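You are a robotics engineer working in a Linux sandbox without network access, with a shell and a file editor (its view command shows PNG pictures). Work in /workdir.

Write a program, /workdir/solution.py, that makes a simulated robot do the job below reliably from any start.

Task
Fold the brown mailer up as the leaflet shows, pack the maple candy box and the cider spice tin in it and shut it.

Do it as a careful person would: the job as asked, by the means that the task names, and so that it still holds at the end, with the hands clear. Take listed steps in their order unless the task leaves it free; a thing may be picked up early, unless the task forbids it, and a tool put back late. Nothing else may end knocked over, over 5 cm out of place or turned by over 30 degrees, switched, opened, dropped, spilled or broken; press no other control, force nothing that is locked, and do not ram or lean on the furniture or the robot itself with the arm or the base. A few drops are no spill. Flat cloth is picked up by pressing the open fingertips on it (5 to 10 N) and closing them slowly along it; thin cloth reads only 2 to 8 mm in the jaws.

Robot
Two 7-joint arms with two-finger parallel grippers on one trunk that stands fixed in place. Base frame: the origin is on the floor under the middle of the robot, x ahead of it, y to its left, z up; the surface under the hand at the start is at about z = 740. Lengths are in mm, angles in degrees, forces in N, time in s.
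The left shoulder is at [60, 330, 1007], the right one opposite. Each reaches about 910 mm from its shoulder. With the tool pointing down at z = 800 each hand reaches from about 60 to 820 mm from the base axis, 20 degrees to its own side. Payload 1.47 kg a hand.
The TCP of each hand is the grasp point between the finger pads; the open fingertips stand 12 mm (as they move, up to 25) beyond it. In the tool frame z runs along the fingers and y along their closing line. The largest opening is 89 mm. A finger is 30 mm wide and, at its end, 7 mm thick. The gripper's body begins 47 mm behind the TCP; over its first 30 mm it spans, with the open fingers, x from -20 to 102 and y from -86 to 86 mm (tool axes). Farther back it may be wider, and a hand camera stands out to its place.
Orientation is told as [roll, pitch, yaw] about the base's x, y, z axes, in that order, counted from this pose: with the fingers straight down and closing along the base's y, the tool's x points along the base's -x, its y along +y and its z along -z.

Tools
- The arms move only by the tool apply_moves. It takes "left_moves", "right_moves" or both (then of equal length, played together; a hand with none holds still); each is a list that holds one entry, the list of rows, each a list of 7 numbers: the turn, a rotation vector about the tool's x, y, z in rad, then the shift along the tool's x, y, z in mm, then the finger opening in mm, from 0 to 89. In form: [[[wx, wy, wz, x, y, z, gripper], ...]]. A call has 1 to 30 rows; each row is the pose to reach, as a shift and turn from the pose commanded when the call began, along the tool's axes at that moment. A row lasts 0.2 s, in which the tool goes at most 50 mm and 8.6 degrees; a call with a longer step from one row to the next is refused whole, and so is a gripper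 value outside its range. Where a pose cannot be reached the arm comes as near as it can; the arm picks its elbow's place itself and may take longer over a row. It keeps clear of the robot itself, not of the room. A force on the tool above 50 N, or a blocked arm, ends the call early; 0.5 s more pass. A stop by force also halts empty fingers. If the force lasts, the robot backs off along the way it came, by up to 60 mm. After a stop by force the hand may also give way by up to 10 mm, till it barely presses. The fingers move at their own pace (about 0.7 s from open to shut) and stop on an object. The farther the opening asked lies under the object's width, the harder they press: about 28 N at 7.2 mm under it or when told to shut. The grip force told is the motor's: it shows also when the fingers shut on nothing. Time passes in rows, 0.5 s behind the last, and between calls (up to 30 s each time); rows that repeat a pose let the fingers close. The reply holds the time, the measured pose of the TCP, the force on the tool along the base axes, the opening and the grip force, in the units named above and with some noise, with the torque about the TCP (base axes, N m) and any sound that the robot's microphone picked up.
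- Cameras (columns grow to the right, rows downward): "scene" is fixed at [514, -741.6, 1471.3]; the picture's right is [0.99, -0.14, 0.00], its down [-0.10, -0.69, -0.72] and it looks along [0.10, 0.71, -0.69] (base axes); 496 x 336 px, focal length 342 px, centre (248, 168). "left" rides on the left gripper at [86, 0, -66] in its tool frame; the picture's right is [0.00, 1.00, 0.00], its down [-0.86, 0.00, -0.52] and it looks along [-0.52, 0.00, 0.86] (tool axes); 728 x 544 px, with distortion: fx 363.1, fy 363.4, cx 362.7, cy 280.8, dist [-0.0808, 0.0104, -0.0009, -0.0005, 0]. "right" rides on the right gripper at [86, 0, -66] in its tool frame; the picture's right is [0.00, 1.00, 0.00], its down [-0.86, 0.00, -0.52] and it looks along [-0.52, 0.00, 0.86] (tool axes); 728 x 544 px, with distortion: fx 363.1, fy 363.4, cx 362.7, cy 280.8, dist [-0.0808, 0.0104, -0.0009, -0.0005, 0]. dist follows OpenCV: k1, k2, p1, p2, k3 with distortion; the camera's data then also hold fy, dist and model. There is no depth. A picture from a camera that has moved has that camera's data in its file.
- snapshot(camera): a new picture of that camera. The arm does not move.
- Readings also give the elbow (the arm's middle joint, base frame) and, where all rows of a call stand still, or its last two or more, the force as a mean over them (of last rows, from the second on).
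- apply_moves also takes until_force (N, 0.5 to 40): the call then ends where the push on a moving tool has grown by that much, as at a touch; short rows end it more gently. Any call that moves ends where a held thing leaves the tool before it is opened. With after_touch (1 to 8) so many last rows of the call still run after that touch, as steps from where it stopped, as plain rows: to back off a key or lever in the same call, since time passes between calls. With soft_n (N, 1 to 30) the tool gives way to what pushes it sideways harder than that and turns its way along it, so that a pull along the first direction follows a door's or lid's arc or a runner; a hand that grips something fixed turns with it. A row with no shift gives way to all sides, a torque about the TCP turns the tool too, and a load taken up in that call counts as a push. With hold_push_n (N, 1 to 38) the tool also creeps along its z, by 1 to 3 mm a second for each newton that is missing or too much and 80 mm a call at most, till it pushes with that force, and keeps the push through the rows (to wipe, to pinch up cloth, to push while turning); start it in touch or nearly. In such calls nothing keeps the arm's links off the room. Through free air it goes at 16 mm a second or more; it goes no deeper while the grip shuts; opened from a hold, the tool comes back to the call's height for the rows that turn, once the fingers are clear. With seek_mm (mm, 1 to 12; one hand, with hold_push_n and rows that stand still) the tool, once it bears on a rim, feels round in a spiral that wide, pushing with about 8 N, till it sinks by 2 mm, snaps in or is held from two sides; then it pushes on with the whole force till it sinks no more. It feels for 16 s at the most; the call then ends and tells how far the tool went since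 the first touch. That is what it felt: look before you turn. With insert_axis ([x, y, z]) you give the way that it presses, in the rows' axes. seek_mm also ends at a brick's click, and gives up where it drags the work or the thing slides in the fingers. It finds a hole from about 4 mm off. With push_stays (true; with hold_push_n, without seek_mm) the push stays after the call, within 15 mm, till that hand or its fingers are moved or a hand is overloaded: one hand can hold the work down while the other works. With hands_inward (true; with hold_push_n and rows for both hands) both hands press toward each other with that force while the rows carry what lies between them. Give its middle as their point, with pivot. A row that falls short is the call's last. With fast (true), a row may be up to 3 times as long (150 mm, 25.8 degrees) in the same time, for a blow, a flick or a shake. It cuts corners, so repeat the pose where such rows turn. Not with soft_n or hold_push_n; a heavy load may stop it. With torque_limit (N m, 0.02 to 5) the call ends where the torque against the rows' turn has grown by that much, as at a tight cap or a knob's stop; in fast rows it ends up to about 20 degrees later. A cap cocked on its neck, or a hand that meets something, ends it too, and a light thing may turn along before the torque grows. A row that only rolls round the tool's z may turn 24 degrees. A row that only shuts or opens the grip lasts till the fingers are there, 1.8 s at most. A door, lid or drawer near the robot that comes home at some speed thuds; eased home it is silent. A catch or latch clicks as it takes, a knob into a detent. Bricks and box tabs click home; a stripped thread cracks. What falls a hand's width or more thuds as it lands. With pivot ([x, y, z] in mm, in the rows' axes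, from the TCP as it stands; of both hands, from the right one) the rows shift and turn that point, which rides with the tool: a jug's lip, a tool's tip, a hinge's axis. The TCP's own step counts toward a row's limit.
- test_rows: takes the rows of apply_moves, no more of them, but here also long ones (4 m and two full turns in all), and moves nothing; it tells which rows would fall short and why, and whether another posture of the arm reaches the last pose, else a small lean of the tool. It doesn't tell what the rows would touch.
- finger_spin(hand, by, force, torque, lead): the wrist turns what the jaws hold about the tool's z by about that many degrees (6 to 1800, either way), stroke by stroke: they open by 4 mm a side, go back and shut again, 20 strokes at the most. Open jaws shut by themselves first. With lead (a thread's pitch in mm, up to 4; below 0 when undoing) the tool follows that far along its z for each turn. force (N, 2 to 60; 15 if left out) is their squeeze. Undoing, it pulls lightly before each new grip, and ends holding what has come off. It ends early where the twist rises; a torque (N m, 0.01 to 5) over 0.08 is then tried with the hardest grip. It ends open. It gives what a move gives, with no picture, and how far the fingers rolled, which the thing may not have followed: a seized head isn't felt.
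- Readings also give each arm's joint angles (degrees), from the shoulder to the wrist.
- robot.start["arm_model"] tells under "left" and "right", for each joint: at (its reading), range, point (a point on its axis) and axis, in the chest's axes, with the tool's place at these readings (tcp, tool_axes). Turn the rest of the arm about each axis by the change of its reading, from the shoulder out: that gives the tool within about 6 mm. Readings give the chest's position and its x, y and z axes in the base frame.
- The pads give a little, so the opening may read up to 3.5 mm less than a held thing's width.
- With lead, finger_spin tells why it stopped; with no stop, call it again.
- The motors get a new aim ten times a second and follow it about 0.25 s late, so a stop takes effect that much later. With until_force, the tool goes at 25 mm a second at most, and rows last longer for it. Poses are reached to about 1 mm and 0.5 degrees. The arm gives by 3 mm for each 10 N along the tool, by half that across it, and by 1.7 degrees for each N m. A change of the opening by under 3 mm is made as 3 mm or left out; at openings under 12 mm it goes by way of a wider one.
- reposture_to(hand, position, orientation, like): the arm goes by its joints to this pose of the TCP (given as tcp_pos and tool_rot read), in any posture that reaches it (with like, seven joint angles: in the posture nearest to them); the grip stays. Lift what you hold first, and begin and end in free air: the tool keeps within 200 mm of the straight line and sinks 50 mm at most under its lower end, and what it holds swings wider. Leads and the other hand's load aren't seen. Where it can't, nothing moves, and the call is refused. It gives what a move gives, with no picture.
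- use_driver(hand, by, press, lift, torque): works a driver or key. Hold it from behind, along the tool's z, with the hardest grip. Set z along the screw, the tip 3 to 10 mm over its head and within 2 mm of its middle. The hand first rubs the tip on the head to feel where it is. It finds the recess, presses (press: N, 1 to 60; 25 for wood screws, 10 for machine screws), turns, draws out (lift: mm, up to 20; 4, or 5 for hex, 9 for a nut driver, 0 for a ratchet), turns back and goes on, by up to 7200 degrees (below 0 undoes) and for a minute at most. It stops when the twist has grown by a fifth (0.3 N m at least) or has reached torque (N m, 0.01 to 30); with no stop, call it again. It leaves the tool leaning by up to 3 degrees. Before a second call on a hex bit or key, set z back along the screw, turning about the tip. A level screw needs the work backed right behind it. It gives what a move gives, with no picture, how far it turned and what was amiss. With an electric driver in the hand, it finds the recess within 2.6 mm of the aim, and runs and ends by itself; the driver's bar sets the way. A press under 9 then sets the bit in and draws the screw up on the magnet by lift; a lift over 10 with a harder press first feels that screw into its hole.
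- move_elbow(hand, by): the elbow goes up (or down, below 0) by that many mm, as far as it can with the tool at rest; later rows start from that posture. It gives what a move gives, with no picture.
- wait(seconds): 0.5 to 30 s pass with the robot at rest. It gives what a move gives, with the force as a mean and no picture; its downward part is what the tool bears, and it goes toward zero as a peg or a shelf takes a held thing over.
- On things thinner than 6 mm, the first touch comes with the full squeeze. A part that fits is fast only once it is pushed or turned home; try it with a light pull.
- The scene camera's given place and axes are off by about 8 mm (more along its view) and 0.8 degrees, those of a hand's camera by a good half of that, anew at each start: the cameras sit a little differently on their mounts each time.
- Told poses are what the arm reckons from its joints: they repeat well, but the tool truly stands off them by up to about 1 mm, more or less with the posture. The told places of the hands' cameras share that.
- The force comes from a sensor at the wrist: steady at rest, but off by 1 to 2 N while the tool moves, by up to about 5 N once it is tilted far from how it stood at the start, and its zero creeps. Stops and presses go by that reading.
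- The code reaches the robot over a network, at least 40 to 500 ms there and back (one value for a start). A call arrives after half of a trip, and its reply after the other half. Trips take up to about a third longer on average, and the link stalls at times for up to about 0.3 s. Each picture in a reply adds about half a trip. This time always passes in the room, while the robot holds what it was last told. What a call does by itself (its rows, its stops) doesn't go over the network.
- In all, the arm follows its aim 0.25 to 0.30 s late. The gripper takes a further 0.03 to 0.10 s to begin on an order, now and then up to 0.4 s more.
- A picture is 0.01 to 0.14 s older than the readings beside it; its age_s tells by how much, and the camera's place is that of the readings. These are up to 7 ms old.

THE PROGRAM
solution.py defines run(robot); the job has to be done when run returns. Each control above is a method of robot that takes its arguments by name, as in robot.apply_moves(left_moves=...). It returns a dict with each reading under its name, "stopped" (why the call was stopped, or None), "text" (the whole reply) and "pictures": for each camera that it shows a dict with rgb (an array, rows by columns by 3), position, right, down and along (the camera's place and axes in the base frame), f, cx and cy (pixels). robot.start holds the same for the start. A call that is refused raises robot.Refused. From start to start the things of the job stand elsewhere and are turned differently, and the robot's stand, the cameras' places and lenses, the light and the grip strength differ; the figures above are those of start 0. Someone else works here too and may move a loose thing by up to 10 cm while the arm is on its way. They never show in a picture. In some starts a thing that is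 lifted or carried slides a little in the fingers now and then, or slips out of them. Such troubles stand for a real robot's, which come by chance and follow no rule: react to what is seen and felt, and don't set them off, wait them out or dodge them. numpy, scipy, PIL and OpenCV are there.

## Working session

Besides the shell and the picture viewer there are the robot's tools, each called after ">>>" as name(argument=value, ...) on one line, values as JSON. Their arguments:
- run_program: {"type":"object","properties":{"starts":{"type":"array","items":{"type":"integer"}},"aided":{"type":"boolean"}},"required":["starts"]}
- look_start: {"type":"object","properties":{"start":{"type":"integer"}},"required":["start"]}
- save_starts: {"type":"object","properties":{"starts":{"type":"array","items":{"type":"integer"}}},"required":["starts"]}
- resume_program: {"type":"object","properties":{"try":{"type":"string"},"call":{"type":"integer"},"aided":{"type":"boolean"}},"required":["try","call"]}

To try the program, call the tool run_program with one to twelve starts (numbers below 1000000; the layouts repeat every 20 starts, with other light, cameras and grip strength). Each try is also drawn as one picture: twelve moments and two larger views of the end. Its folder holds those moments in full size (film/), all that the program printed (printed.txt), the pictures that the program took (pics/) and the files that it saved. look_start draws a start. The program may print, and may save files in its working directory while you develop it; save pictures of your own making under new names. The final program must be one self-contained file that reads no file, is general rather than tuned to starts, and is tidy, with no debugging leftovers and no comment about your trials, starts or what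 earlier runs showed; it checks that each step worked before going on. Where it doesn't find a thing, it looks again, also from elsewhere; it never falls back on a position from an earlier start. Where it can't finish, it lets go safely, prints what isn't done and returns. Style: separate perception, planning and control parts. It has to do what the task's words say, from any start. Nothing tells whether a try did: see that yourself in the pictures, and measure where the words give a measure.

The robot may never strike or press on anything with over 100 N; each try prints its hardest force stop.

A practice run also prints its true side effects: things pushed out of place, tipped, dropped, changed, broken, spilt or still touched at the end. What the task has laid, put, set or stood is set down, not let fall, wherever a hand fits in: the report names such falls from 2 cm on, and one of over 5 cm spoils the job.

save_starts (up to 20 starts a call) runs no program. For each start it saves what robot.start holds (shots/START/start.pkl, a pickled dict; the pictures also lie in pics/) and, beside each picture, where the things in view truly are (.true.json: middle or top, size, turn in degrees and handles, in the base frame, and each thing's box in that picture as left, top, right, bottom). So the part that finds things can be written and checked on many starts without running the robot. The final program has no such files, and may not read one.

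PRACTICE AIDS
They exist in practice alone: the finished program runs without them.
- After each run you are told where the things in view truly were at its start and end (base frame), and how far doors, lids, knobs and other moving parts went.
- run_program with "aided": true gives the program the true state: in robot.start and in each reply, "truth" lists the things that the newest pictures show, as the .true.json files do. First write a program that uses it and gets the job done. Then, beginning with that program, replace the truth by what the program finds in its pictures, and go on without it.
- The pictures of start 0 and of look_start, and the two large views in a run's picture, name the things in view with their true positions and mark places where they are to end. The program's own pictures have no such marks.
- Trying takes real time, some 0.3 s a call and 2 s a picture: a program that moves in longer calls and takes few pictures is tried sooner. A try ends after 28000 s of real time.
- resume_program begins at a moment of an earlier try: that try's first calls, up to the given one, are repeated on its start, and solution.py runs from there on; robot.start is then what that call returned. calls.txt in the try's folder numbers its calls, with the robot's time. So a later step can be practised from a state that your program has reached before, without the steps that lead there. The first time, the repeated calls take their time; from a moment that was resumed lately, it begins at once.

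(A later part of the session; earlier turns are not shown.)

```bash
cd /workdir; cat src/a_geometry.py src/b_perception.py
```

```text
"""Fold a one-piece card mailer, pack a candy box and a spice tin in it and shut it.

The flat blank is slid to the table's front edge, so that fingers can get under its panels. One hand then pins
the mailer while the other folds. Card springs back, so each crease is bent well past its angle and held there.

Parts: geometry (frames, the mailer's panels), perception (the hand cameras), planning (waypoints, no side
effects), control (the arms) and the job (the steps with their checks).

The mailer's frame has u toward its lid, v to its left and w up from the table top. Units: mm, degrees, N, s.
"""
import math
import re
from collections import namedtuple

import cv2
import numpy as np
from scipy.spatial.transform import Rotation

# ======================================================================================================================
# Geometry
# ======================================================================================================================

X, Y, Z = np.eye(3)
HANDS = ("left", "right")
SIDE = {"left": 1, "right": -1}
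OTHER = {"left": "right", "right": "left"}
TOOL_DOWN = np.diag([-1.0, 1.0, -1.0])
NOMINAL_TABLE_Z = 740.0


class Trouble(Exception):
    """A step did not go as planned."""


def vec(*values):
    return np.array(values, float)


def sind(angle):
    return math.sin(math.radians(angle))


def cosd(angle):
    return math.cos(math.radians(angle))


def turn(axis, angle):
    """The rotation matrix about a unit axis."""
    x, y, z = axis
    cross = np.array([[0.0, -z, y], [z, 0.0, -x], [-y, x, 0.0]])
    return np.eye(3) + sind(angle) * cross + (1 - cosd(angle)) * cross @ cross


def turn_between(first, second):
    """The rotation vector (rad) from one orientation to another, in the first one's axes."""
    return Rotation.from_matrix(first.T @ second).as_rotvec()


def wrap(angle, period=360.0):
    return (angle + period / 2) % period - period / 2


class Frame:
    """An upright frame on the table top."""

    def __init__(self, x, y, z, yaw):
        self.origin, self.yaw, self.axes = vec(x, y, z), float(yaw), turn(Z, yaw)

    def to_base(self, points):
        return self.origin + np.asarray(points, float) @ self.axes.T

    def to_local(self, points):
        return (np.asarray(points, float) - self.origin) @ self.axes

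    def moved(self, du, dv, dyaw=0.0):
        return Frame(*self.to_base((du, dv, 0)), self.yaw + dyaw)

    def blend(self, other, share):
        return Frame(*(self.origin + share * (other.origin - self.origin)), self.yaw + share * (other.yaw - self.yaw))

    def near(self, other, distance, angle):
        return np.linalg.norm((self.origin - other.origin)[:2]) <= distance and abs(self.yaw - other.yaw) <= angle


CARD = 3.0
HALF_DEPTH, HALF_WIDTH, WALL, WALL_TOP, LID = 54.0, 98.0, 59.0, 7.0, 104.0
EAR_HINGE, EAR_END, STRIP_EDGE, WING_HINGE = 95.0, 145.0, 55.5, 87.5
LID_HINGE_W = WALL + CARD / 2
RIM_W = WALL + CARD

Panel = namedtuple("Panel", "parent hinge axis outline")


def make_panels():
    """The panels of the flat blank: convex outlines in (u, v), each hinged on its parent."""
    def both_sides(half):
        return half + [(u, -v) for u, v in reversed(half)]

    panels = {
        "floor": (None, (0, 0), (0, 1), both_sides([(-54, 98), (54, 98)])),
        "front": ("floor", (-54, 0), (0, 1), both_sides([(-113, 95), (-54, 95)])),
        "back": ("floor", (54, 0), (0, -1), both_sides([(54, 95), (113, 95)])),
        "lid": ("back", (113, 0), (0, -1), both_sides([(113, 87.5), (217, 87.5)])),
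        "flap": ("lid", (217, 0), (0, -1), both_sides([(217, 82.5), (252, 82.5), (264, 76), (270, 63)])),
    }
    ear = [(57, 95), (57, 145), (95, 145), (110, 119), (111, 95)]
    wing = [(115, 87.5), (210.5, 87.5), (192.5, 136.7), (159, 136.7), (133, 119), (120, 103)]
    for hand, s in SIDE.items():
        for name, parent, hinge, outline in (
                ("front ear", "front", 95, [(-u, v) for u, v in ear]),
                ("back ear", "back", 95, ear),
                ("outer", "floor", 98, [(-55.5, 98), (55.5, 98), (55.5, 157), (-55.5, 157)]),
                ("top", f"{hand} outer", 157, [(-53, 157), (53, 157), (53, 164), (-53, 164)]),
                ("inner", f"{hand} top", 164, [(-51.5, 164), (51.5, 164), (48.3, 221.5), (-48.3, 221.5)]),
                ("wing", "lid", 87.5, wing)):
            panels[f"{hand} {name}"] = (parent, (0, s * hinge), (s, 0), [(u, s * v) for u, v in outline])
    for name, (parent, hinge, axis, outline) in panels.items():
        outline = np.array(outline, float)
        if cv2.contourArea(outline.astype(np.float32), oriented=True) < 0:
            outline = outline[::-1]
        panels[name] = Panel(parent, vec(*hinge, CARD / 2), vec(*axis, 0), outline)
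    return panels


PANELS = make_panels()


def panel_poses(angles):
    """Each panel's (rotation, shift) from the flat blank to the mailer's frame, at these fold angles."""
    poses = {}
    for name, panel in PANELS.items():
        rotation, shift = poses.get(panel.parent, (np.eye(3), np.zeros(3)))
        fold = turn(panel.axis, angles.get(name, 0.0))
        poses[name] = (rotation @ fold, shift + rotation @ (panel.hinge - fold @ panel.hinge))
    return poses


Item = namedtuple("Item", "name length width height")
CANDY = Item("maple candy box", 110.0, 55.0, 16.0)
TIN = Item("cider spice tin", 85.0, 52.0, 16.0)


# ======================================================================================================================
# Perception
# ======================================================================================================================

class View:
    """A picture with its camera model. The mount is the camera's own error: a shift and a turn in its axes."""

    def __init__(self, camera, picture, mount=np.zeros(6)):
        self.camera, self.picture = camera, picture
        self.focal = vec(picture["f"], picture.get("fy", picture["f"]))
        self.centre = vec(picture["cx"], picture["cy"])
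        self.dist = np.array(picture.get("dist", np.zeros(5)), float)
        self.rgb = cv2.GaussianBlur(np.asarray(picture["rgb"], np.float32), (0, 0), 0.8)
        self.set_mount(mount)

        red, green, blue = np.moveaxis(cv2.GaussianBlur(self.rgb, (0, 0), 1.0) + 4, 2, 0)
        warmth, yellowness = np.log(red / green), np.log(green / blue)
        greenish = (warmth < -0.06) & (green > blue) & (green > 60)
        if greenish.mean() > 0.02:
            cast, light = np.median(warmth[greenish]) + 0.19, np.median(green[greenish])
        else:
            cast, light = 0.0, 130.0
        dark = (np.maximum(red, green) < 0.52 * light) & (np.abs(warmth - cast - 0.1) < 0.2) & (yellowness < 0.3)
        dark = cv2.morphologyEx((dark | (red + green < 60)).astype(np.uint8), cv2.MORPH_OPEN, np.ones((9, 9)))
        self.gripper = cv2.dilate(dark, np.ones((7, 7))) > 0
        self.green = (warmth < cast - 0.05) & ~self.gripper
        self.card = (np.abs(warmth - cast - 0.18) < 0.13) & (yellowness > 0.14) & ~self.gripper
        self.red = (warmth > cast + 0.5) & (yellowness < 0.25) & (red > 70)
        self.white = ((np.minimum(red, blue) > min(1.25 * light, 190)) & (yellowness < 0.2 + cast / 2)
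                      & (np.abs(warmth - cast / 2) < 0.13))
        self.pale = (green > 0.7 * light) & (np.abs(warmth - cast - 0.02) < 0.09) & (yellowness < 0.25 + cast / 2)

    def set_mount(self, mount):
        told = np.column_stack([self.picture[key] for key in ("right", "down", "along")])
        self.position = np.asarray(self.picture["position"], float) + told @ mount[:3]
        self.axes = told @ Rotation.from_rotvec(np.radians(mount[3:])).as_matrix()

    def project(self, points):
        """Pixels of points in the base frame; those out of the lens's field come out far off the picture."""
        local = (points - self.position) @ self.axes
        depth = np.maximum(local[..., 2], 1e-3)
        x, y = local[..., 0] / depth, local[..., 1] / depth
        r2 = np.minimum(x * x + y * y, 3.0)
        k1, k2, p1, p2, k3 = self.dist
        scale = 1 + r2 * (k1 + r2 * (k2 + r2 * k3))
        bent = np.stack([x * scale + 2 * p1 * x * y + p2 * (r2 + 2 * x * x),
                         y * scale + 2 * p2 * x * y + p1 * (r2 + 2 * y * y)], -1)
        return np.where(r2[..., None] < 3.0, self.centre + self.focal * bent, -1e4)

    def sample(self, image, pixels, outside=0.0):
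        pixels = np.asarray(pixels, np.float32)
        return cv2.remap(image.astype(np.float32, copy=False), pixels[..., 0], pixels[..., 1], cv2.INTER_LINEAR,
                         borderValue=outside)

    def share(self, mask, points):
        """The share of the points that fall on the mask, among those that are in sight; None if few are."""
        pixels = self.project(points)[None]
        seen = self.sample(self.gripper, pixels, outside=1.0) < 0.5
        return float(self.sample(mask, pixels)[seen].mean()) if seen.mean() > 0.15 else None


class Plan:
    """A level raster over the work area: rows run along x, columns along y."""

    def __init__(self, z, step, x_range=(280, 940), y_range=(-700, 700)):
        self.step, self.corner = step, vec(x_range[0], y_range[0])
        x, y = np.meshgrid(np.arange(*x_range, step), np.arange(*y_range, step), indexing="ij")
        self.points = np.stack([x, y, np.full(x.shape, z)], -1)

    def place(self, row, column):
        return self.corner + self.step * vec(row, column)


def locate_blank(views, table_z):
    """The rough frame of the flat blank by its outline on the green top, or None."""
    plan = Plan(table_z + CARD, 4.0)
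    evidence = sum(view.sample(view.card * 1.0 - view.green, view.project(plan.points)) for view in views)
    evidence = cv2.copyMakeBorder(np.clip(evidence, -1, 1), 80, 80, 80, 80, cv2.BORDER_CONSTANT, value=0)
    best = (0.0, None)
    for yaw in range(-70, 71, 2):
        shape = np.zeros((161, 161), np.uint8)
        for panel in PANELS.values():
            corners = panel.outline @ turn(Z, yaw)[:2, :2].T / plan.step + 80
            cv2.fillConvexPoly(shape, np.round(corners[:, ::-1] * 16).astype(np.int32), 1, shift=4)
        ring = cv2.dilate(shape, np.ones((9, 9))) - shape
        template = (shape / shape.sum() - ring / ring.sum()).astype(np.float32) / 2
        _, score, _, (column, row) = cv2.minMaxLoc(cv2.matchTemplate(evidence, template, cv2.TM_CCORR))
        if score > best[0]:
            best = (score, Frame(*plan.place(row, column), table_z, yaw))
    return best[1] if best[0] > 0.55 else None


def locate_table_edge(views, table_z):
    """A frame on the table's front edge with u pointing onto the table, or None. A wooden rim borders the green."""
    rim = 4.5
    plan = Plan(table_z, 1.0, (280, 640), (-450, 450))
    found = []
    for view in views:
        pixels = view.project(plan.points[:, ::5])
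        rgb = view.sample(view.rgb, pixels)
        green = (view.sample(view.green, pixels) > 0.5).astype(np.uint8)
        green = cv2.morphologyEx(green, cv2.MORPH_OPEN, np.ones((15, 7)))
        wood = rgb[..., 0] > 1.18 * rgb[..., 1] + 2
        for column, row in enumerate(green.argmax(0)):
            if row > 5 and wood[row - 4:row, column].any():
                found.append(plan.place(row - 0.5, 5 * column))
    if len(found) < 30:
        return None
    x, y = np.array(found).T
    offset, slope = np.median(x), 0.0
    for band in (25, 8, 3):
        close = np.abs(x - offset - slope * y) < band
        if close.sum() < 25:
            return None
        slope, offset = np.polyfit(y[close], x[close], 1)
    return Frame(offset - rim, 0.0, table_z, -math.degrees(math.atan(slope)))


def locate_item(view, item, table_z):
    """The frame of an item lying on the table (u along its length) by its white top or label, or None."""
    plan = Plan(table_z + item.height, 1.5)
    pixels = view.project(plan.points)
    white, pale, red, green = (view.sample(mask, pixels) > 0.5
                               for mask in (view.white, view.pale, view.red, view.green))
    brightness = view.sample(view.rgb[..., 0], pixels)
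    label = vec(item.length, item.width) * ((1, 1) if item is CANDY else (0.9, 0.8))
    for face in (white, white | pale):
        bright = cv2.morphologyEx((face | red).astype(np.uint8), cv2.MORPH_CLOSE, np.ones((5, 5)))
        for contour in cv2.findContours(bright, cv2.RETR_EXTERNAL, cv2.CHAIN_APPROX_NONE)[0]:
            (column, row), sides, angle = cv2.minAreaRect(contour)
            size = np.sort(sides)[::-1] * plan.step
            if np.any(size < label - 9) or np.any(size > label + 20):
                continue
            blob = cv2.drawContours(np.zeros_like(bright), [contour], 0, 1, -1)
            ring = cv2.dilate(blob, np.ones((21, 21))) > cv2.dilate(blob, np.ones((5, 5)))
            inside = blob > 0
            if (inside.sum() * plan.step ** 2 < 0.7 * size.prod() or green[ring].mean() < 0.4
                    or face[inside].mean() < 0.4 or (red[inside].mean() > 0.08) != (item is CANDY)
                    or np.median(brightness[ring]) > 0.7 * np.median(brightness[face & inside])):
                continue
            if item is TIN:
                m = cv2.moments(blob, True)
                heading = math.degrees(math.atan2(2 * m["mu11"], m["mu20"] - m["mu02"])) / 2
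            else:
                heading = angle if sides[0] > sides[1] else angle + 90
            return Frame(*plan.place(row, column), table_z, 90 - heading)
    return None


def make_edge_samples(spacing=5.0):
    """Points along the panels' borders: the panel's number, the point, and the way out of the panel there."""
    numbers, points, outward = [], [], []
    for number, panel in enumerate(PANELS.values()):
        for start, end in zip(panel.outline, np.roll(panel.outline, -1, 0)):
            length = np.linalg.norm(end - start)
            count = int(length // spacing) - 1
            for share in (np.arange(count) + 1) / (count + 1):
                numbers.append(number)
                points.append((*(start + share * (end - start)), CARD / 2))
                outward.append(((end - start)[1] / length, (start - end)[0] / length, 0))
    return np.array(numbers), np.array(points), np.array(outward)


EDGE_PANEL, EDGE_POINT, EDGE_OUTWARD = make_edge_samples()


class Shape:
    """The mailer at a place with its fold angles."""

    def __init__(self, frame, angles):
        self.frame, self.angles = frame, dict(angles)
        poses = panel_poses(angles).values()
        self.rotations = np.array([frame.axes @ rotation for rotation, _ in poses])
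        self.shifts = np.array([frame.to_base(shift) for _, shift in poses])

    def changed(self, step, free):
        """The shape after a step in u, v, yaw and the free angles."""
        folded = {name: self.angles.get(name, 0.0) + change for name, change in zip(free, step[3:])}
        return Shape(self.frame.moved(*step[:3]), {**self.angles, **folded})

    def place(self, numbers, points):
        return np.einsum("nij,nj->ni", self.rotations[numbers], points) + self.shifts[numbers]

    def first_hit(self, eye, targets, skip):
        """Where the rays from the eye through the targets first meet a panel: the distance and its number, or -1."""
        rays = (targets - eye) / np.linalg.norm(targets - eye, axis=1)[:, None]
        nearest, hit = np.full(len(rays), np.inf), np.full(len(rays), -1)
        for number, panel in enumerate(PANELS.values()):
            origin, local = (eye - self.shifts[number]) @ self.rotations[number], rays @ self.rotations[number]
            distance = (CARD / 2 - origin[2]) / np.where(np.abs(local[:, 2]) < 1e-6, 1e-6, local[:, 2])
            sides = np.roll(panel.outline, -1, 0) - panel.outline
            reach = (origin[:2] + distance[:, None] * local[:, :2])[:, None] - panel.outline
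            inside = ((sides[:, 0] * reach[..., 1] - sides[:, 1] * reach[..., 0])
                      > -1.5 * np.linalg.norm(sides, axis=1)).all(1)
            closer = inside & (distance > 0) & (distance < nearest) & (skip != number)
            nearest[closer], hit[closer] = distance[closer], number
        return nearest, hit


class Outline:
    """The edges of a shape that a view should show, each with the picture's edges found along its normal."""

    def __init__(self, view, shape, table_edge, reach):
        self.view, self.reach = view, reach
        middle = shape.place(EDGE_PANEL, EDGE_POINT)
        normals = shape.rotations[EDGE_PANEL][:, :, 2]
        outward = np.einsum("nij,nj->ni", shape.rotations[EDGE_PANEL], EDGE_OUTWARD)
        sight = middle - view.position
        distance = np.linalg.norm(sight, axis=1)
        across = np.cross(sight, np.cross(normals, outward))
        across /= np.linalg.norm(across, axis=1)[:, None] + 1e-9
        across *= np.where((across * outward).sum(1) < 0, -1, 1)[:, None]
        faces = np.sign((across * normals).sum(1))
        points = EDGE_POINT + faces[:, None] * Z * CARD / 2
        rims = shape.place(EDGE_PANEL, points)

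        front, _ = shape.first_hit(view.position, rims, EDGE_PANEL)
        beyond, behind = shape.first_hit(view.position, rims + 4 * across, EDGE_PANEL)
        level = np.abs((shape.rotations[behind][:, :, 2] * normals).sum(1)) > 0.9
        step_down = np.where(behind >= 0, beyond - distance, 1e3) * np.abs((sight * normals).sum(1)) / distance
        hidden = (front < distance - 6) | (behind >= 0) & (step_down < np.where(level, 9, 0))
        ground = view.position + sight * ((table_edge.origin[2] - view.position[2])
                                          / np.minimum(sight[:, 2], -1e-3))[:, None]
        on_green = (behind < 0) & (table_edge.to_local(ground)[:, 0] > 10)

        pixels = view.project(rims)
        along = view.project(rims + np.cross(normals, outward)) - pixels
        along /= np.linalg.norm(along, axis=1)[:, None] + 1e-9
        normal = along[:, ::-1] * (1, -1)
        normal *= np.sign(((view.project(rims + across) - pixels) * normal).sum(1))[:, None]
        keep = ~hidden & (view.sample(view.gripper, pixels[None], outside=1.0)[0] < 0.01)

        self.numbers, self.points, self.on_green = EDGE_PANEL[keep], points[keep], on_green[keep]
        self.pixels, self.normal = pixels[keep], normal[keep]
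        self.offsets, self.strengths = self.find_edges(along[keep]) if keep.any() else (np.zeros((0, 6)),) * 2

    def find_edges(self, along):
        """The six clearest edges on each normal: their offsets in pixels and their strengths from 0 to 1."""
        view, steps = self.view, np.arange(-self.reach - 2, self.reach + 3.0)
        lines = self.pixels[:, None] + steps[None, :, None] * self.normal[:, None]
        rgb = np.mean([view.sample(view.rgb, lines + k * along[:, None]) for k in (-2, 0, 2)], 0) + 4
        blocked = view.sample(view.gripper, lines, outside=1.0) > 0.01
        level = (rgb[:, 2:] + rgb[:, :-2]).mean(2) / 2
        slope = (rgb[:, 2:] - rgb[:, :-2]) / level[..., None] / 2
        greening, shading = (slope[..., 1] - slope[..., 0]) / 0.05, slope.mean(2) / 0.04
        response = np.where(self.on_green[:, None], np.maximum(greening, 0), np.hypot(greening, shading))
        response[blocked[:, 2:] | blocked[:, :-2]] = 0
        before, peak, after = response[:, :-2], response[:, 1:-1], response[:, 2:]
        offsets = steps[2:-2] + np.clip((after - before) / (2 * (2 * peak - before - after) + 1e-9), -0.5, 0.5)
        strengths = np.where((peak > before) & (peak >= after), peak ** 3 / (peak ** 3 + 0.4), 0)
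        strengths *= np.where(self.on_green, 1.0, 0.6)[:, None]
        best = np.argsort(-strengths, axis=1)[:, :6]
        return np.take_along_axis(offsets, best, 1), np.take_along_axis(strengths, best, 1)

    def drift(self, shape):
        """How far each edge point of another shape lies from this outline's, along the normal."""
        return ((self.view.project(shape.place(self.numbers, self.points)) - self.pixels) * self.normal).sum(1)


def align_edges(slopes, offsets, strengths, prior, spread, search):
    """The step of the parameters that lays the model's edges on the picture's, and each edge point's support.

    An edge point moves by slopes @ step. The step is expected at prior, give or take spread. With search, the
    best of many random steps are polished; else only the zero step is.
    """
    def match(step, width):
        weights = strengths * np.exp(-0.5 * ((offsets - (slopes @ step)[:, None]) / width) ** 2)
        best = weights.argmax(1)[:, None]
        return np.take_along_axis(offsets, best, 1)[:, 0], np.take_along_axis(weights, best, 1)[:, 0]

    def merit(step, width):
        return match(step, width)[1].sum() - 2 * (((step - prior) / spread) ** 2).sum()

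    def polish(step):
        for width in (4, 3, 2.2, 1.6, 1.2, 1.2):
            targets, weights = match(step, width)
            weighted = slopes.T * weights / (2 + width) ** 2
            step = np.linalg.solve(weighted @ slopes + np.diag(spread ** -2.0),
                                   weighted @ targets + prior / spread ** 2)
        return step

    def scan(step):
        for k in range(3, len(step)):
            trials = [step + np.eye(len(step))[k] * spread[k] * t for t in np.linspace(-2, 2, 21)]
            step = max(trials, key=lambda trial: merit(trial, 2.0))
        return step

    starts = [np.zeros(len(spread))]
    if search:
        trials = np.zeros((600, len(spread)))
        trials[:, :3] = prior[:3] + np.random.default_rng(0).normal(size=(600, 3)) * spread[:3]
        starts += sorted(trials, key=lambda trial: -merit(trial, 3.0))[:8]
        starts = [scan(polish(scan(start))) for start in starts]
    step = max((polish(start) for start in starts), key=lambda trial: merit(trial, 1.5))
    return step, match(step, 2.0)[1]


Fit = namedtuple("Fit", "shape quality support")


def fit_mailer(views, guess, table_edge, play, slack=(8.0, 8.0, 3.0)):
    """Fit the mailer's place, and the angles named in play (each with its likely error), to the views' edges.

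    The result's quality, and its support for each panel in sight, are the shares of edge points that were found.
    """
    free, spread = list(play), vec(*slack, *play.values())
    shape, total = guess, np.zeros(len(spread))
    for reach, search in ((36, True), (20, True), (8, False)):
        outlines = [Outline(view, shape, table_edge, reach) for view in views]
        numbers = np.concatenate([outline.numbers for outline in outlines])
        if len(numbers) < 30:
            return Fit(guess, 0.0, {})
        nudged = [shape.changed(step, free) for step in 0.1 * np.eye(len(spread))]
        slopes = np.vstack([np.column_stack([outline.drift(s) / 0.1 for s in nudged]) for outline in outlines])
        step, weights = align_edges(slopes, np.vstack([outline.offsets for outline in outlines]),
                                    np.vstack([outline.strengths for outline in outlines]), -total, spread, search)
        shape, total = shape.changed(step, free), total + step
    found = weights > 0.2
    support = {name: found[numbers == k].mean() for k, name in enumerate(PANELS) if (numbers == k).sum() >= 5}
    return Fit(shape, found.mean(), support)


def calibrate(views, guess, table_edge):
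    """Find the flat blank and the errors of both hand cameras' mounts together, from views with different yaws."""
    spread = vec(20, 20, 6, *([3.0] * 3 + [0.35] * 3) * 2)
    shape, total = Shape(guess, {}), np.zeros(len(spread))

    def mount(values, camera):
        return values[3:].reshape(2, 6)[HANDS.index(camera)]

    def drift(outline, step):
        outline.view.set_mount(mount(total + step, outline.view.camera))
        return outline.drift(shape.changed(step[:3], []))

    for width in (12, 6, 3, 1.5, 1.5):
        for view in views:
            view.set_mount(mount(total, view.camera))
        outlines = [Outline(view, shape, table_edge, int(2.5 * width) + 3) for view in views]
        slopes = np.vstack([np.column_stack([drift(outline, step) / 0.05 for step in 0.05 * np.eye(len(spread))])
                            for outline in outlines])
        offsets = np.vstack([outline.offsets for outline in outlines])
        strengths = np.vstack([outline.strengths * outline.on_green[:, None] for outline in outlines])
        step = np.zeros(len(spread))
        for _ in range(5):
            weights = strengths * np.exp(-0.5 * ((offsets - (slopes @ step)[:, None]) / width) ** 2)
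            targets = (weights * offsets).sum(1) / (weights.sum(1) + 1e-9)
            weighted = slopes.T * weights.max(1) / (1 + width) ** 2
            step = np.linalg.solve(weighted @ slopes + np.diag(spread ** -2.0),
                                   weighted @ targets - total / spread ** 2)
        shape, total = shape.changed(step[:3], []), total + step
    for view in views:
        view.set_mount(mount(total, view.camera))
    quality = (weights.max(1) > 0.3).sum() / max(1, sum(outline.on_green.sum() for outline in outlines))
    return shape.frame, {hand: mount(total, hand) for hand in HANDS}, quality


class Tracker:
    """What is known about the work, kept up to date from the hand cameras."""

    def __init__(self, camera):
        self.camera = camera
        self.mounts = {hand: np.zeros(6) for hand in HANDS}
        self.table_z = NOMINAL_TABLE_Z
        self.frame = self.edge = None
        self.angles, self.support, self.places = {}, {}, {}

    def views(self, hands=HANDS):
        return [View(hand, self.camera(hand), self.mounts[hand]) for hand in hands]

    def find_blank(self, views):
        self.frame = locate_blank(views, self.table_z)
        self.edge = locate_table_edge(views, self.table_z) or self.edge
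        return self.frame is not None and self.edge is not None

    def calibrate(self, views):
        frame, mounts, quality = calibrate(views, self.frame, self.edge)
        if quality < 0.75:
            return False
        self.frame, self.mounts = frame, mounts
        self.edge = locate_table_edge(views, self.table_z) or self.edge
        return True

    def set_table_height(self, z):
        self.table_z = self.frame.origin[2] = self.edge.origin[2] = z

    def find_item(self, item, views):
        """Take the item's place from the nearest view that shows it."""
        found = [(np.linalg.norm(view.position - place.origin), k, place) for k, view in enumerate(views)
                 for place in [locate_item(view, item, self.table_z)] if place]
        if found:
            self.places[item] = min(found)[2]
        return bool(found)

    def follow(self, views, play, slack=(8.0, 8.0, 3.0)):
        """Update the mailer's place and the angles in play. False if it is not about where it was."""
        fit = fit_mailer(views, Shape(self.frame, self.angles), self.edge, play, slack)
        if fit.quality < 0.5:
            return False
        self.frame, self.angles, self.support = fit.shape.frame, fit.shape.angles, fit.support
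        return True

    def overhang(self):
        """How far the floor's middle lies behind the table's edge."""
        return self.edge.to_local(self.frame.origin)[0]
```

```bash
cd /workdir; cat src/c_planning.py
```

```text
# ======================================================================================================================
# Planning
# ======================================================================================================================

# A pose of the TCP with the finger opening and the speed toward it in mm a row. None keeps what was there.
Waypoint = namedtuple("Waypoint", "position rotation gap speed", defaults=(None, None, None, 40.0))
STAY = Waypoint()

OVERHANG = 27.0  # The floor's middle lies this far behind the table's edge while the walls are folded.
INSET = 90.0  # And this far once the box is formed.


def fingers(gap):
    return Waypoint(gap=gap)


def shifted(waypoint, shift, speed=40.0):
    return waypoint._replace(position=waypoint.position + shift, speed=speed)


def finger_reach(gap):
    """How far the fingertips stand beyond the TCP."""
    return float(np.interp(gap, [0, 15, 30, 45, 60, 75, 89], [23.8, 24.3, 24.1, 22.8, 20.4, 16.6, 11.5]))


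def upright(yaw=0.0, pitch=0.0, lean=0.0):
    """Fingers down. At yaw 0 they close along v; pitch tips the hand toward the robot and lean toward the left."""
    return turn(X, -lean) @ turn(Y, -pitch) @ turn(Z, yaw) @ TOOL_DOWN


def pointing(heading, slope, camera_side):
    """Fingers along a heading (0 is u, 90 is v) and sloping down, with the camera toward the given side."""
    along = vec(cosd(heading) * cosd(slope), sind(heading) * cosd(slope), -sind(slope))
    side = camera_side - along * (along @ camera_side)
    side /= np.linalg.norm(side)
    return np.column_stack([side, np.cross(along, side), along])


def tips_at(frame, point, rotation, gap=0.0, speed=40.0):
    """The waypoint that puts the middle between the fingertips at a point of the frame."""
    rotation = frame.axes @ rotation
    return Waypoint(frame.to_base(point) - finger_reach(gap) * rotation[:, 2], rotation, gap, speed)


def contact(rotation, push, gap=0.0, finger=0):
    """From the middle between the tips to where they first meet a face that they push.

    Finger 1 or -1 means that finger alone (on the tool's +y or -y side), 0 means both.
    """
    corners = np.array([(x, side * (gap / 2 + y), z) for side in ([finger] if finger else [1, -1])
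                        for x in (-15, 15) for y, z in ((0, 0), (7, 0), (12, -6))]) @ rotation.T
    depth = corners @ push
    return corners[depth > depth.max() - 1.2].mean(0)


def push_at(frame, point, push, rotation, speed=40.0):
    """The waypoint at which the shut fingers touch a face at this point."""
    return tips_at(frame, vec(*point) - contact(rotation, push), rotation, 0.0, speed)


def look_pose(frame, hand, outward=False):
    """Beside and above the mailer, with the camera toward the robot or outward."""
    s = SIDE[hand]
    if outward:
        return tips_at(frame, (10, s * 175, 180), upright(-s * 90))
    return tips_at(frame, (-10, s * 155, 200), upright(s * 10))


# ---- Sliding the blank ---------------------------------------------------------------------------------------------

def cage_corners(frame, goal):
    """Which of the inner corners between a side strip and an ear each hand takes: 1 the back one, -1 the front one.

    For a wide turn, two diagonal corners cage the blank; the front one is taken on the side that lies farther on
    the table. Else each hand takes the corner from which it pushes its side the way that it has to go.
    """
    if abs(frame.yaw - goal.yaw) > 8:
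        return {hand: s if frame.yaw > goal.yaw else -s for hand, s in SIDE.items()}
    return {hand: 1 if frame.to_local(goal.to_base((0, s * 160, 0)))[0] < 0 else -1 for hand, s in SIDE.items()}


def cage_point(hand, corner, clearance):
    return corner * (STRIP_EDGE + 7.5 + clearance), SIDE[hand] * (EAR_END + 15.5 + clearance)


def cage_pose(frame, hand, corner, clearance, height, speed=40.0):
    return tips_at(frame, (*cage_point(hand, corner, clearance), height), upright(-SIDE[hand] * 90), 0.0, speed)


def slide_frames(frame, goal):
    count = int(max(np.linalg.norm(goal.origin - frame.origin) / 12, abs(goal.yaw - frame.yaw) / 3)) + 1
    return [frame.blend(goal, k / count) for k in range(count + 1)]


def room_for_slide(frame, goal, item, place):
    """How far an item stays from the blank and the fingers, leaving out what only moves away from it."""
    corners = cage_corners(frame, goal)
    tips = [cage_point(hand, corners[hand], 12) + vec((-14, -17), (14, -17), (14, 17), (-14, 17)) for hand in HANDS]
    room = np.inf
    for outlines in ([panel.outline for panel in PANELS.values()], tips):
        points = np.vstack([np.linspace(outline, np.roll(outline, -1, 0), 8).reshape(-1, 2) for outline in outlines])
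        points = np.column_stack([points, np.zeros(len(points))])
        local = np.array([place.to_local(step.to_base(points)) for step in slide_frames(frame, goal)])
        gaps = np.linalg.norm(np.maximum(np.abs(local[..., :2]) - (item.length / 2, item.width / 2), 0), axis=2).min(1)
        if outlines is tips or gaps.min() < max(gaps[0] - 2, 2):
            room = min(room, gaps.min())
    return room


def work_place(frame, table_edge, places):
    """Where to fold, near the robot's middle, and the items that are in the way there."""
    def in_the_way(goal):
        return [item for item, place in places.items() if room_for_slide(frame, goal, item, place) < 10]

    goals = [table_edge.moved(OVERHANG, v) for v in sorted(range(-70, 51, 10), key=lambda v: abs(v + 10))]
    goal = min(goals, key=lambda goal: len(in_the_way(goal)))
    return goal, in_the_way(goal)


def parking_place(frame, goal, item, place):
    """The nearest place farther out where an item is clear of the slide."""
    s = np.sign(goal.to_local(place.origin)[1])
    for distance in range(30, 200, 10):
        spot = Frame(*(place.origin + s * distance * goal.axes[:, 1]), place.yaw)
        if room_for_slide(frame, goal, item, spot) > 35:
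            break
    return spot


# ---- Back and front wall -------------------------------------------------------------------------------------------

LEANING = upright(-90, pitch=40)
HOLDING = upright(0, pitch=4)


def leaning_press(frame, u, height, speed=40.0):
    """The left hand leans toward the robot, so that the back wall can be folded over toward it."""
    return push_at(frame, (u, 20, height), -Z, LEANING, speed)


def back_pusher(frame, angle, radius, heading, slope, v=-70.0, speed=25.0):
    """The right hand's shut fingers come from the side and push the back wall, or the lid on it, from below."""
    push = vec(-sind(angle), 0, cosd(angle))
    point = vec(HALF_DEPTH + radius * cosd(angle), v, CARD / 2 + radius * sind(angle)) - CARD / 2 * push
    over = max(angle, 90)
    return push_at(frame, point, push, pointing(heading, slope, vec(sind(over), 0, -cosd(over))), speed)


def back_wall_paths(frame):
    """Up by the tuck flap, down along the lid to the wall and over; and the way back."""
    fold = [(22, 190, 91, 22), (30, 190, 93, 18), (40, 190, 95, 15), (50, 190, 97, 15), (60, 190, 100, 15),
            (70, 190, 103, 15), (80, 190, 106, 15), (88, 190, 108, 15), (88, 120, 108, 17), (90, 70, 108, 20),
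            (92, 46, 108, 23), (105, 46, 106, 24), (120, 46, 106, 27), (130, 46, 106, 30), (141, 46, 106, 32)]
    back = [(120, 48, 108, 27), (100, 50, 108, 22), (80, 54, 108, 21), (60, 64, 108, 21), (55, 75, 108, 21, -175)]
    return [back_pusher(frame, *pose) for pose in fold], [back_pusher(frame, *pose) for pose in back]


def front_wall_paths(frame):
    """The left hand's fingers hook under the overhanging front wall and fold it over; and the way back."""
    rotation, v = upright(-90, pitch=37), 60

    def pusher(angle, radius):
        push = vec(sind(angle), 0, cosd(angle))
        point = vec(-HALF_DEPTH - radius * cosd(angle), v, CARD / 2 + radius * sind(angle)) - CARD / 2 * push
        return push_at(frame, point, push, rotation, 20)

    hook = [push_at(frame, (u, v, w), Z, rotation) for u, w in ((-130, 110), (-130, 30), (-126, -22), (-100, -22))]
    fold = [pusher(angle, 46) for angle in (0, 15, 30, 45, 60, 75, 90, 105, 120, 130, 137)]
    return hook + fold, [pusher(angle, 48) for angle in (120, 100, 80, 60)] + [hook[0]]


def ear_paths(frame, hand, wall, wall_angle):
    """The fingers come from the side and sweep an ear round to the inside of its wall; and the way back."""
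    s, way = SIDE[hand], 1 if wall == "back" else -1
    rotation, name = pointing(-s * (90 + 3 * way), 27, X), f"{hand} {wall} ear"

    def pusher(angle, radius=31.0, clearance=0.0):
        pose, shift = panel_poses({wall: wall_angle, name: angle})[name]
        point = pose @ vec(way * (HALF_DEPTH + 31), s * (EAR_HINGE + radius), -clearance) + shift
        return tips_at(frame, point - contact(rotation, pose[:, 2] * (1, 1, 0)) * (1, 1, 0), rotation, 0.0, 20)

    start = pusher(0, clearance=14)
    fold = [shifted(start, frame.axes @ vec(0, s * 50, 10)), start]
    fold += [pusher(angle) for angle in (0, 20, 40, 60, 80, 100, 120, 140, 152, 163)]
    back = [pusher(angle, radius) for angle, radius in ((140, 34), (120, 36), (100, 38), (80, 42), (60, 50))]
    return fold, back + [tips_at(frame, (0, s * 180, 48), rotation)]


def straightening_path(frame, angles, front):
    """The right hand nudges the back wall upright by the tuck flap, and the front wall too if that is asked."""
    rotation, shift = panel_poses(angles)["flap"]
    u, _, top = rotation @ vec(268, 0, 0) + shift
    points = [(20, -175, 255, 40), (u + 45, -125, 255, 40), (u + 45, -62, 240, 40), (u + 45, -62, top - 28, 40),
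              (72, -62, 185, 20), (135, -62, 185, 15), (135, -62, 245, 40), (-40, -90, 245, 40)]
    if front:
        points += [(-110, -62, 130, 40), (-110, -62, 42, 40), (-70, -62, 42, 10), (-98, -62, 42, 8)]
    return [tips_at(frame, point[:3], upright(), 0.0, point[3]) for point in points]


# ---- Side walls ----------------------------------------------------------------------------------------------------

def strip_point(outer, roll, radius):
    """A point on the inner wall's underside and its normal, as (distance out, w), with the strip rolled so far."""
    def way(angle):
        return vec(cosd(angle), sind(angle))

    inner = outer + 2 * roll
    normal = way(inner + 90)
    point = vec(HALF_WIDTH, CARD / 2) + WALL * way(outer) + WALL_TOP * way(outer + roll) + radius * way(inner)
    return point - CARD / 2 * normal, normal


def side_rotation(hand, lean, yaw):
    return upright(SIDE[hand] * yaw, 4 + lean / 8, SIDE[hand] * lean)


def strip_pusher(frame, hand, outer, roll, u, lean, yaw, gap=0.0, radius=42.0, speed=20.0):
    """The fingers push the end of a side strip; when they are open, the one nearer the box's middle does."""
    s, rotation = SIDE[hand], side_rotation(hand, lean, yaw)
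    (out, w), (push_out, push_w) = strip_point(outer, roll, radius)
    offset = contact(rotation, vec(0, s * push_out, push_w), gap, -s if gap else 0) * (0, 1, 1)
    return tips_at(frame, vec(u, s * out, w) - offset, rotation, gap, speed)


def strip_lift_path(frame, hand, table_edge):
    """Hook under the part of a side strip that overhangs the table and lift it."""
    s, rotation = SIDE[hand], side_rotation(hand, 40, 99)
    u = -table_edge.to_local(frame.to_base((0, s * 215, 0)))[0] - 15
    hook = [push_at(frame, (u, s * v, w), Z, rotation) for v, w in ((236, 125), (236, 60), (236, -10), (208, -10))]
    lift = [(0, 0, u, 40, 99), (12, 3, u, 40, 99), (24, 5, u + 8, 40, 95), (36, 6, -28, 40, 90),
            (48, 6, -18, 38, 90), (60, 6, -12, 32, 90)]
    return hook + [strip_pusher(frame, hand, *pose) for pose in lift]


def strip_crease_path(frame, hand):
    """Crease the outer wall's foot and leave the strip, which then stands half up."""
    up = [(75, 6, -10, 25, 90), (84, 6, -10, 20, 90), (90, 6, -10, 16, 90)]
    down = [(75, 4, -8, 22, 90), (60, 2, -6, 28, 90), (42, 0, -4, 32, 90), (28, 0, -4, 32, 90)]
    path = [strip_pusher(frame, hand, *pose) for pose in up] + [STAY] * 8
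    path += [strip_pusher(frame, hand, *pose) for pose in down]
    return path + [shifted(path[-1], frame.axes @ vec(0, SIDE[hand] * 35, 25))]


def strip_return_path(frame, hand):
    """Get under a strip that stands half up."""
    under = strip_pusher(frame, hand, 25, 0, -4, 32, 90)
    return [shifted(under, frame.axes @ vec(0, SIDE[hand] * 35, w)) for w in (90, 15)] + [under]


def ear_grip_path(frame, wall_angle):
    """The left hand takes the ends of both left ears; pulling them down stands the front and back wall upright."""
    height = 10 + 0.85 * (90 - wall_angle)
    return [tips_at(frame, (0, 64, 76), HOLDING), tips_at(frame, (1, 96, 76), HOLDING, 40),
            tips_at(frame, (1, 96, height), HOLDING, 40, 20), ear_pull_pose(frame, height)] + [STAY] * 3


def ear_pull_pose(frame, height):
    return tips_at(frame, (0, EAR_HINGE, height), HOLDING, 0.0, 4)


def strip_roll_paths(frame, hand):
    """Stand the outer wall up and roll the strip over it; then straddle the wall and pinch it shut at its foot."""
    s = SIDE[hand]
    over = [(60, 4, -8, 28, 90), (75, 6, -6, 22, 90), (84, 6, -6, 14, 85), (88, 6, -8, 8, 70), (88, 6, -8, 5, 50),
            (88, 6, -8, 3, 25), (88, 6, -8, 0, 0), (89, 15, -6, 0, 0), (89, 25, -6, 0, 0), (89, 35, -6, 0, 0),
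            (89, 45, -6, 0, 0)]
    straddle = [strip_pusher(frame, hand, 90, roll, -4, 0, 0, outside - strip_point(90, roll, radius)[0][0], radius, 6)
                for roll, radius, outside in ((45, 42, 116), (52, 42, 116), (60, 42, 114), (62, 42, 104),
                                              (68, 45, 102), (74, 50, 101))]
    pinch = [tips_at(frame, (-4, s * (99.7 - gap / 2), 9), HOLDING, gap, 2) for gap in (32, 22, 16, 9)]
    return [strip_pusher(frame, hand, *pose) for pose in over], straddle, pinch + [fingers(0)] + [STAY] * 3


def wall_top_pose(frame, hand, height, gap=0.0, speed=40.0):
    return tips_at(frame, (-4, SIDE[hand] * 94.8, height), HOLDING, gap, speed)


# ---- Lid -----------------------------------------------------------------------------------------------------------

def wing_paths(frame, hand):
    """With the lid upright, one open finger sweeps a wing round and both pinch it onto the lid; and the way back."""
    s = SIDE[hand]
    rotation = upright(s * 90, 0, s * 70)

    def pusher(angle, behind=None, radius=37.0):
        push = vec(-cosd(angle), -s * sind(angle), 0)
        point = vec(HALF_DEPTH - radius * sind(angle), s * (WING_HINGE + radius * cosd(angle)), 122) - CARD / 2 * push
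        gap = 62.0 if behind is None else min(62.0, behind - point[0])
        offset = contact(rotation, push, gap, s)
        return tips_at(frame, point - (offset[0], offset[1], 10), rotation, gap, 15)

    start = pusher(-25)
    fold = [shifted(start, frame.axes @ vec(0, s * 70, 60)), shifted(start, frame.axes @ vec(0, s * 40, 0)), start]
    fold += [pusher(angle) for angle in (0, 20, 40, 60, 80, 95)]
    fold += [pusher(*pose) for pose in ((105, 64), (120, 58), (135, 56.5), (150, 56), (165, 55.5))]
    back = [pusher(*pose) for pose in ((150, 66), (130, 66, 38), (110, 66, 39), (90, None, 40), (70, None, 46))]
    return fold, back + [tips_at(frame, (20, s * 195, 155), rotation, 62)]


def flap_paths(frame, lid_angle):
    """The right hand takes the tuck flap from above and swings the lid back under it, which bends the flap."""
    def grip(back, gap=0.0, above=14.0, v=-45.0, speed=15.0):
        tilt = max(back, 0) * 17 / 95
        hinge = vec(HALF_DEPTH + LID * sind(back), v, LID_HINGE_W + LID * cosd(back))
        return tips_at(frame, hinge + above * vec(-sind(tilt), 0, cosd(tilt)), upright(90, tilt), gap, speed)

    take = [grip(-lid_angle, 0, 110, -135, 40), grip(-lid_angle, 60, 75, speed=40), grip(-lid_angle, 60, speed=25),
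            grip(-lid_angle)] + [STAY] * 3
    fold = [grip(back) for back in (10, 20, 30, 40, 50, 60, 70, 80, 88, 95)]
    back = [grip(back) for back in (85, 75, 65, 54)] + [grip(54, 40), STAY, grip(54, 40, 100, speed=25)]
    return take, fold, back


RIM_HOLDING = turn(Y, -12) @ upright(-90, 0, 9)


def rim_press(frame, height, speed=40.0):
    """The left fingertips on the outer edge of the left wall's top, clear of the lid as it comes down."""
    return tips_at(frame, (-28, 108, height), RIM_HOLDING, 0.0, speed)


def lid_point(opening, behind):
    """The point on the lid's outer face that lies so far behind the flap's crease, with the lid open so far."""
    return (vec(HALF_DEPTH, -25, LID_HINGE_W) + (LID - behind) * vec(-cosd(opening), 0, sind(opening))
            + CARD / 2 * vec(sind(opening), 0, cosd(opening)))


def lid_pusher(frame, opening, behind, tilt, gap, speed=20.0):
    """The rear one of the open fingers pushes the lid. With tilt the hand leans away from the robot."""
    rotation, slant = upright(90, -tilt), 90 - opening + tilt
    point = lid_point(opening, behind) + rotation[:, 1] * (gap / 2 + behind * sind(min(slant, 0)))
    point += vec(sind(opening), 0, cosd(opening)) * 7 * max(0.0, -cosd(slant))
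    return tips_at(frame, point, rotation, gap, speed)


def corner_grip(frame, opening, flap, below):
    """One fingertip on the lid and one on the tuck flap set the angles of both."""
    slope = opening - flap
    hinge = vec(HALF_DEPTH - LID * cosd(opening), -25, LID_HINGE_W + LID * sind(opening))
    front = hinge + below * vec(-cosd(slope), 0, sind(slope)) + CARD / 2 * vec(sind(slope), 0, cosd(slope))
    span = front - lid_point(opening, 40)
    tilt = math.degrees(math.atan2(span[2], -span[0]))
    return tips_at(frame, front - span / 2, upright(90, -tilt), np.linalg.norm(span), 8)


def closing_paths(frame, lid_angle):
    """Swing the lid forward, bend the flap in behind the front wall, then let go of the flap and push the lid home."""
    opening = 90 - lid_angle
    swing = [(155, 10, 12), (145, 11, 12), (130, 14, 12), (115, 22, 14), (100, 30, 16), (90, 35, 18), (75, 40, 24),
             (60, 40, 30)]
    swing = [pose for pose in swing if pose[0] < max(opening + 12, 61)]
    start = shifted(lid_pusher(frame, *swing[0], 85), frame.axes @ vec(12, 0, 0))
    above = tips_at(frame, (frame.to_local(start.position)[0] - 30, -90, 260), upright(90), 85)
    forward = [above, shifted(start._replace(rotation=frame.axes @ upright(90, -5)), 75 * Z), start]
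    forward += [lid_pusher(frame, *pose, 85) for pose in swing]
    tuck = [corner_grip(frame, *pose) for pose in ((58, 64, 32), (50, 76, 32), (44, 90, 30), (38, 104, 28),
                                                   (35, 116, 26), (28, 116, 26), (23, 113, 26), (19, 109, 26))]
    home = [lid_pusher(frame, *pose, speed=4) for pose in ((18, 40, -22, 46), (16, 40, -8, 50), (13, 38, 6, 52),
                                                          (7, 36, 12, 52), (0, 34, 12, 52), (-3, 34, 12, 52))]
    return forward, tuck, home


# ---- Packing -------------------------------------------------------------------------------------------------------

GRIP_HEIGHT = 5.0  # The fingertips' height above an item's underside.
WIDE_OPEN = 84.0


def item_pose(place, item, hand, height, gap, speed=40.0):
    """Across an item, at the one of its two yaws that the wrist reaches, with the tips that high once they grip."""
    s = SIDE[hand]
    yaw = s * 125 + wrap(place.yaw - s * 125, 180)
    return tips_at(place, (0, 0, height), upright(yaw - place.yaw), item.width, speed)._replace(gap=gap)


def box_pose(frame, item, hand, point, gap, speed=40.0):
    """With a held item lying along the mailer."""
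    return tips_at(frame, point, upright(SIDE[hand] * 90), item.width, speed)._replace(gap=gap)
```

```bash
cd /workdir; cat src/d_control.py
```

```text
# ======================================================================================================================
# Control
# ======================================================================================================================

class Slipped(Trouble):
    """What a hand carried has left it."""


class ArmModel:
    """An arm's kinematics, to choose its posture."""

    def __init__(self, start, hand):
        model = start["arm_model"][hand]
        chest, axes = vec(*start["chest position"]), np.array(start["chest axes"], float)
        self.zero, self.range = vec(*model["at"]), np.array(model["range"], float)
        self.points = np.array(model["point"]) @ axes + chest
        self.axes = np.array(model["axis"]) @ axes
        self.axes /= np.linalg.norm(self.axes, axis=1)[:, None]
        self.tcp = vec(*model["tcp"]) @ axes + chest
        self.tool = Rotation.from_matrix((np.array(model["tool_axes"]) @ axes).T).as_matrix()

    def forward(self, joints):
        rotation, shift, points, axes = np.eye(3), np.zeros(3), [], []
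        for point, axis, angle in zip(self.points, self.axes, joints - self.zero):
            points.append(rotation @ point + shift)
            axes.append(rotation @ axis)
            joint = turn(axis, angle)
            rotation, shift = rotation @ joint, shift + rotation @ (point - joint @ point)
        return rotation @ self.tcp + shift, rotation @ self.tool, np.array(points), np.array(axes)

    def solve(self, waypoint, seed):
        """Joint angles near the seed that reach the waypoint, or None."""
        joints = seed
        for k in range(60):
            position, rotation, points, axes = self.forward(joints)
            error = np.r_[(waypoint.position - position) / 300, rotation @ turn_between(rotation, waypoint.rotation)]
            jacobian = np.vstack([np.cross(axes, position - points).T / 300, axes.T])
            inverse = jacobian.T @ np.linalg.inv(jacobian @ jacobian.T + 1e-3 * np.eye(6))
            step = inverse @ error
            if k < 45:
                step += 0.3 * (np.eye(7) - inverse @ jacobian) @ np.radians(seed - joints)
            step *= min(1.0, 0.3 / (np.abs(step).max() + 1e-9))
            joints = np.clip(joints + np.degrees(step), self.range[:, 0] + 3, self.range[:, 1] - 3)
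        return joints if np.linalg.norm(error) < 0.005 else None

    def posture(self, waypoint):
        """The posture at a waypoint with the elbow up, the wrist bent down and the joints off their limits."""
        def strain(joints):
            margin = np.minimum(joints - self.range[:, 0], self.range[:, 1] - joints).min()
            return (300 * (joints[5] < 5) + np.abs(joints[[2, 4, 6]]) @ (1, 0.3, 0.2) + 2 * max(0, 25 - margin))

        reach = waypoint.position - self.points[0]
        heading = math.degrees(math.atan2(reach[1], reach[0])) * self.axes[0][2]
        wrists = ((0, 70, -120), (0, 70, 0), (0, 70, 120), (80, 80, -90), (-80, 80, 90), (80, 80, 90),
                  (-80, 80, -90), (50, 60, -130), (-50, 60, -130))
        found = [self.solve(waypoint, vec(heading, 10, 0, 110, *wrist)) for wrist in wrists]
        return min((joints for joints in found if joints is not None), key=strain, default=None)


class Arms:
    """Moves both hands through waypoints and keeps track of what they were told and what they feel."""

    def __init__(self, robot):
        self.robot, self.reading = robot, robot.start
        self.models = {hand: ArmModel(robot.start, hand) for hand in HANDS}
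        self.aim = {hand: Waypoint(*self.pose(hand), min(89.0, max(0.0, self.width(hand)))) for hand in HANDS}
        self.presses = {}
        self.carrying = None
        self.clicks = 0

    def pose(self, hand):
        rotation = Rotation.from_euler("xyz", self.reading[f"{hand}_tool_rot"], degrees=True).as_matrix()
        return vec(*self.reading[f"{hand}_tcp_pos"]), rotation @ TOOL_DOWN

    def tips(self, hand):
        position, rotation = self.pose(hand)
        return position + finger_reach(self.width(hand)) * rotation[:, 2]

    def width(self, hand):
        return float(self.reading[f"{hand}_gripper_width"])

    def force(self, hand):
        return vec(*self.reading[f"{hand}_force"])

    def call(self, control, **arguments):
        try:
            self.reading = getattr(self.robot, control)(**arguments)
        except self.robot.Refused as refusal:
            raise Trouble(f"{control} was refused: {refusal}") from refusal
        heard = [line for line in self.reading["text"].split("\n") if "heard" in line]
        self.clicks += sum(line.count("click") for line in heard)
        return self.reading["stopped"]

    def resync(self, hand):
        self.aim[hand] = Waypoint(*self.pose(hand), self.aim[hand].gap)

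    def steps(self, hand, waypoints):
        """The waypoints cut into steps of one row each."""
        last, steps = self.aim[hand], []
        for waypoint in waypoints:
            goal = Waypoint(*(old if new is None else new for new, old in zip(waypoint, last)))
            shift, twist = goal.position - last.position, turn_between(last.rotation, goal.rotation)
            count = max(1, math.ceil(max(np.linalg.norm(shift) / goal.speed,
                                         math.degrees(np.linalg.norm(twist)) / 7.5) - 1e-6))
            steps += [Waypoint(last.position + share * shift,
                               last.rotation @ Rotation.from_rotvec(share * twist).as_matrix(),
                               last.gap + share * (goal.gap - last.gap)) for share in np.arange(1, count + 1) / count]
            last = goal
        return steps

    def rows(self, hand, steps):
        position, rotation = self.aim[hand][:2]
        return [[*turn_between(rotation, step.rotation).tolist(), *((step.position - position) @ rotation).tolist(),
                 float(step.gap)] for step in steps]

    def move(self, hand, *waypoints, **options):
        return self.move_hands({hand: waypoints}, **options)

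    def move_hands(self, paths, **options):
        """Play waypoints for one or both hands. True if the move ended at a touch that was asked for."""
        steps = {hand: self.steps(hand, waypoints) for hand, waypoints in paths.items()}
        length = max(map(len, steps.values()))
        steps = {hand: path + path[-1:] * (length - len(path)) for hand, path in steps.items()}
        done = false_alarms = 0
        while done < length:
            batch = {hand: path[done:done + 30] for hand, path in steps.items()}
            stopped = self.call("apply_moves", **{f"{hand}_moves": [self.rows(hand, path)]
                                                  for hand, path in batch.items()}, **options)
            if not stopped:
                done += 30
                for hand, path in batch.items():
                    self.aim[hand] = path[-1]
                    self.check_arrival(hand, pushing="hold_push_n" in options)
                continue
            row = re.search(r"in row (\d+)", self.reading["text"])
            row = int(row.group(1)) - 1 if row else 0
            for hand, path in batch.items():
                self.aim[hand] = Waypoint(*self.pose(hand), path[min(row, len(path) - 1)].gap)
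            if "left the tool" in stopped and self.carrying in paths:
                raise Slipped("the load slipped out of the fingers")
            touched = "until_force" in options and "as was asked" in stopped
            if not touched and ("left the tool" not in stopped or false_alarms >= 3):
                raise Trouble(f"a move was stopped: {stopped}")
            for hand in set(self.presses) - set(paths):
                self.resync(hand)
                self.press(hand, self.presses[hand][1])
            if touched:
                return True
            done, false_alarms = done + row, false_alarms + 1
        return False

    def check_arrival(self, hand, pushing):
        position, rotation = self.pose(hand)
        miss = np.linalg.norm(position - self.aim[hand].position) - 0.6 * np.linalg.norm(self.force(hand))
        twist = math.degrees(np.linalg.norm(turn_between(rotation, self.aim[hand].rotation)))
        if pushing or miss > 3 or twist > 3:
            self.resync(hand)
        if not pushing and (miss > 10 or twist > 8):
            raise Trouble(f"the {hand} hand fell short of its aim")

    def swing(self, hand, waypoint):
        """Go to a waypoint in free air by the joints, into a posture from which the next moves are easy."""
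        aim = self.aim[hand]
        if (np.linalg.norm(waypoint.position - aim.position) < 50
                and np.linalg.norm(turn_between(aim.rotation, waypoint.rotation)) < 0.2):
            self.move(hand, waypoint)
            return
        posture = self.models[hand].posture(waypoint)
        if posture is None:
            raise Trouble(f"a pose is out of the {hand} arm's reach")
        orientation = Rotation.from_matrix(waypoint.rotation @ TOOL_DOWN).as_euler("xyz", degrees=True)
        stopped = self.call("reposture_to", hand=hand, position=waypoint.position.tolist(),
                            orientation=orientation.tolist(), like=posture.tolist())
        self.resync(hand)
        if stopped:
            raise Trouble(f"a swing was stopped: {stopped}")
        if abs(waypoint.gap - aim.gap) > 1:
            self.move(hand, fingers(waypoint.gap))

    def press(self, hand, force):
        """Press down from touch and keep pressing. Aiming toward the shoulder offsets the arm's outward give."""
        inward = (self.models[hand].points[0] - self.aim[hand].position) * (1, 1, 0)
        way = 0.6 * inward / np.linalg.norm(inward) - Z
        way /= np.linalg.norm(way)
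        self.presses[hand] = (way, force)
        self.move(hand, *[STAY] * 4, hold_push_n=float(-force * way[2]), push_stays=True,
                  insert_axis=(way @ self.aim[hand].rotation).tolist())
        if self.force(hand)[2] < force / 2:
            raise Trouble(f"the {hand} hand found nothing to press on")

    def let_up(self, hand):
        if hand in self.presses:
            way, _ = self.presses.pop(hand)
            eased = self.aim[hand].position - 9 * way
            steps = self.steps(hand, [Waypoint(eased, speed=4), Waypoint(eased + 14 * Z, speed=7)])
            self.call("apply_moves", **{f"{hand}_moves": [self.rows(hand, steps)]})
            self.resync(hand)

    def rise(self, hand, height, speed=40.0):
        """Lift the fingertips to at least that height."""
        lift = height - self.tips(hand)[2]
        if lift > 1:
            self.move(hand, shifted(self.aim[hand], lift * Z, speed))

    def wait(self, seconds):
        self.call("wait", seconds=seconds)

    def picture(self, hand):
        return self.robot.snapshot(camera=hand)["pictures"][hand]
```

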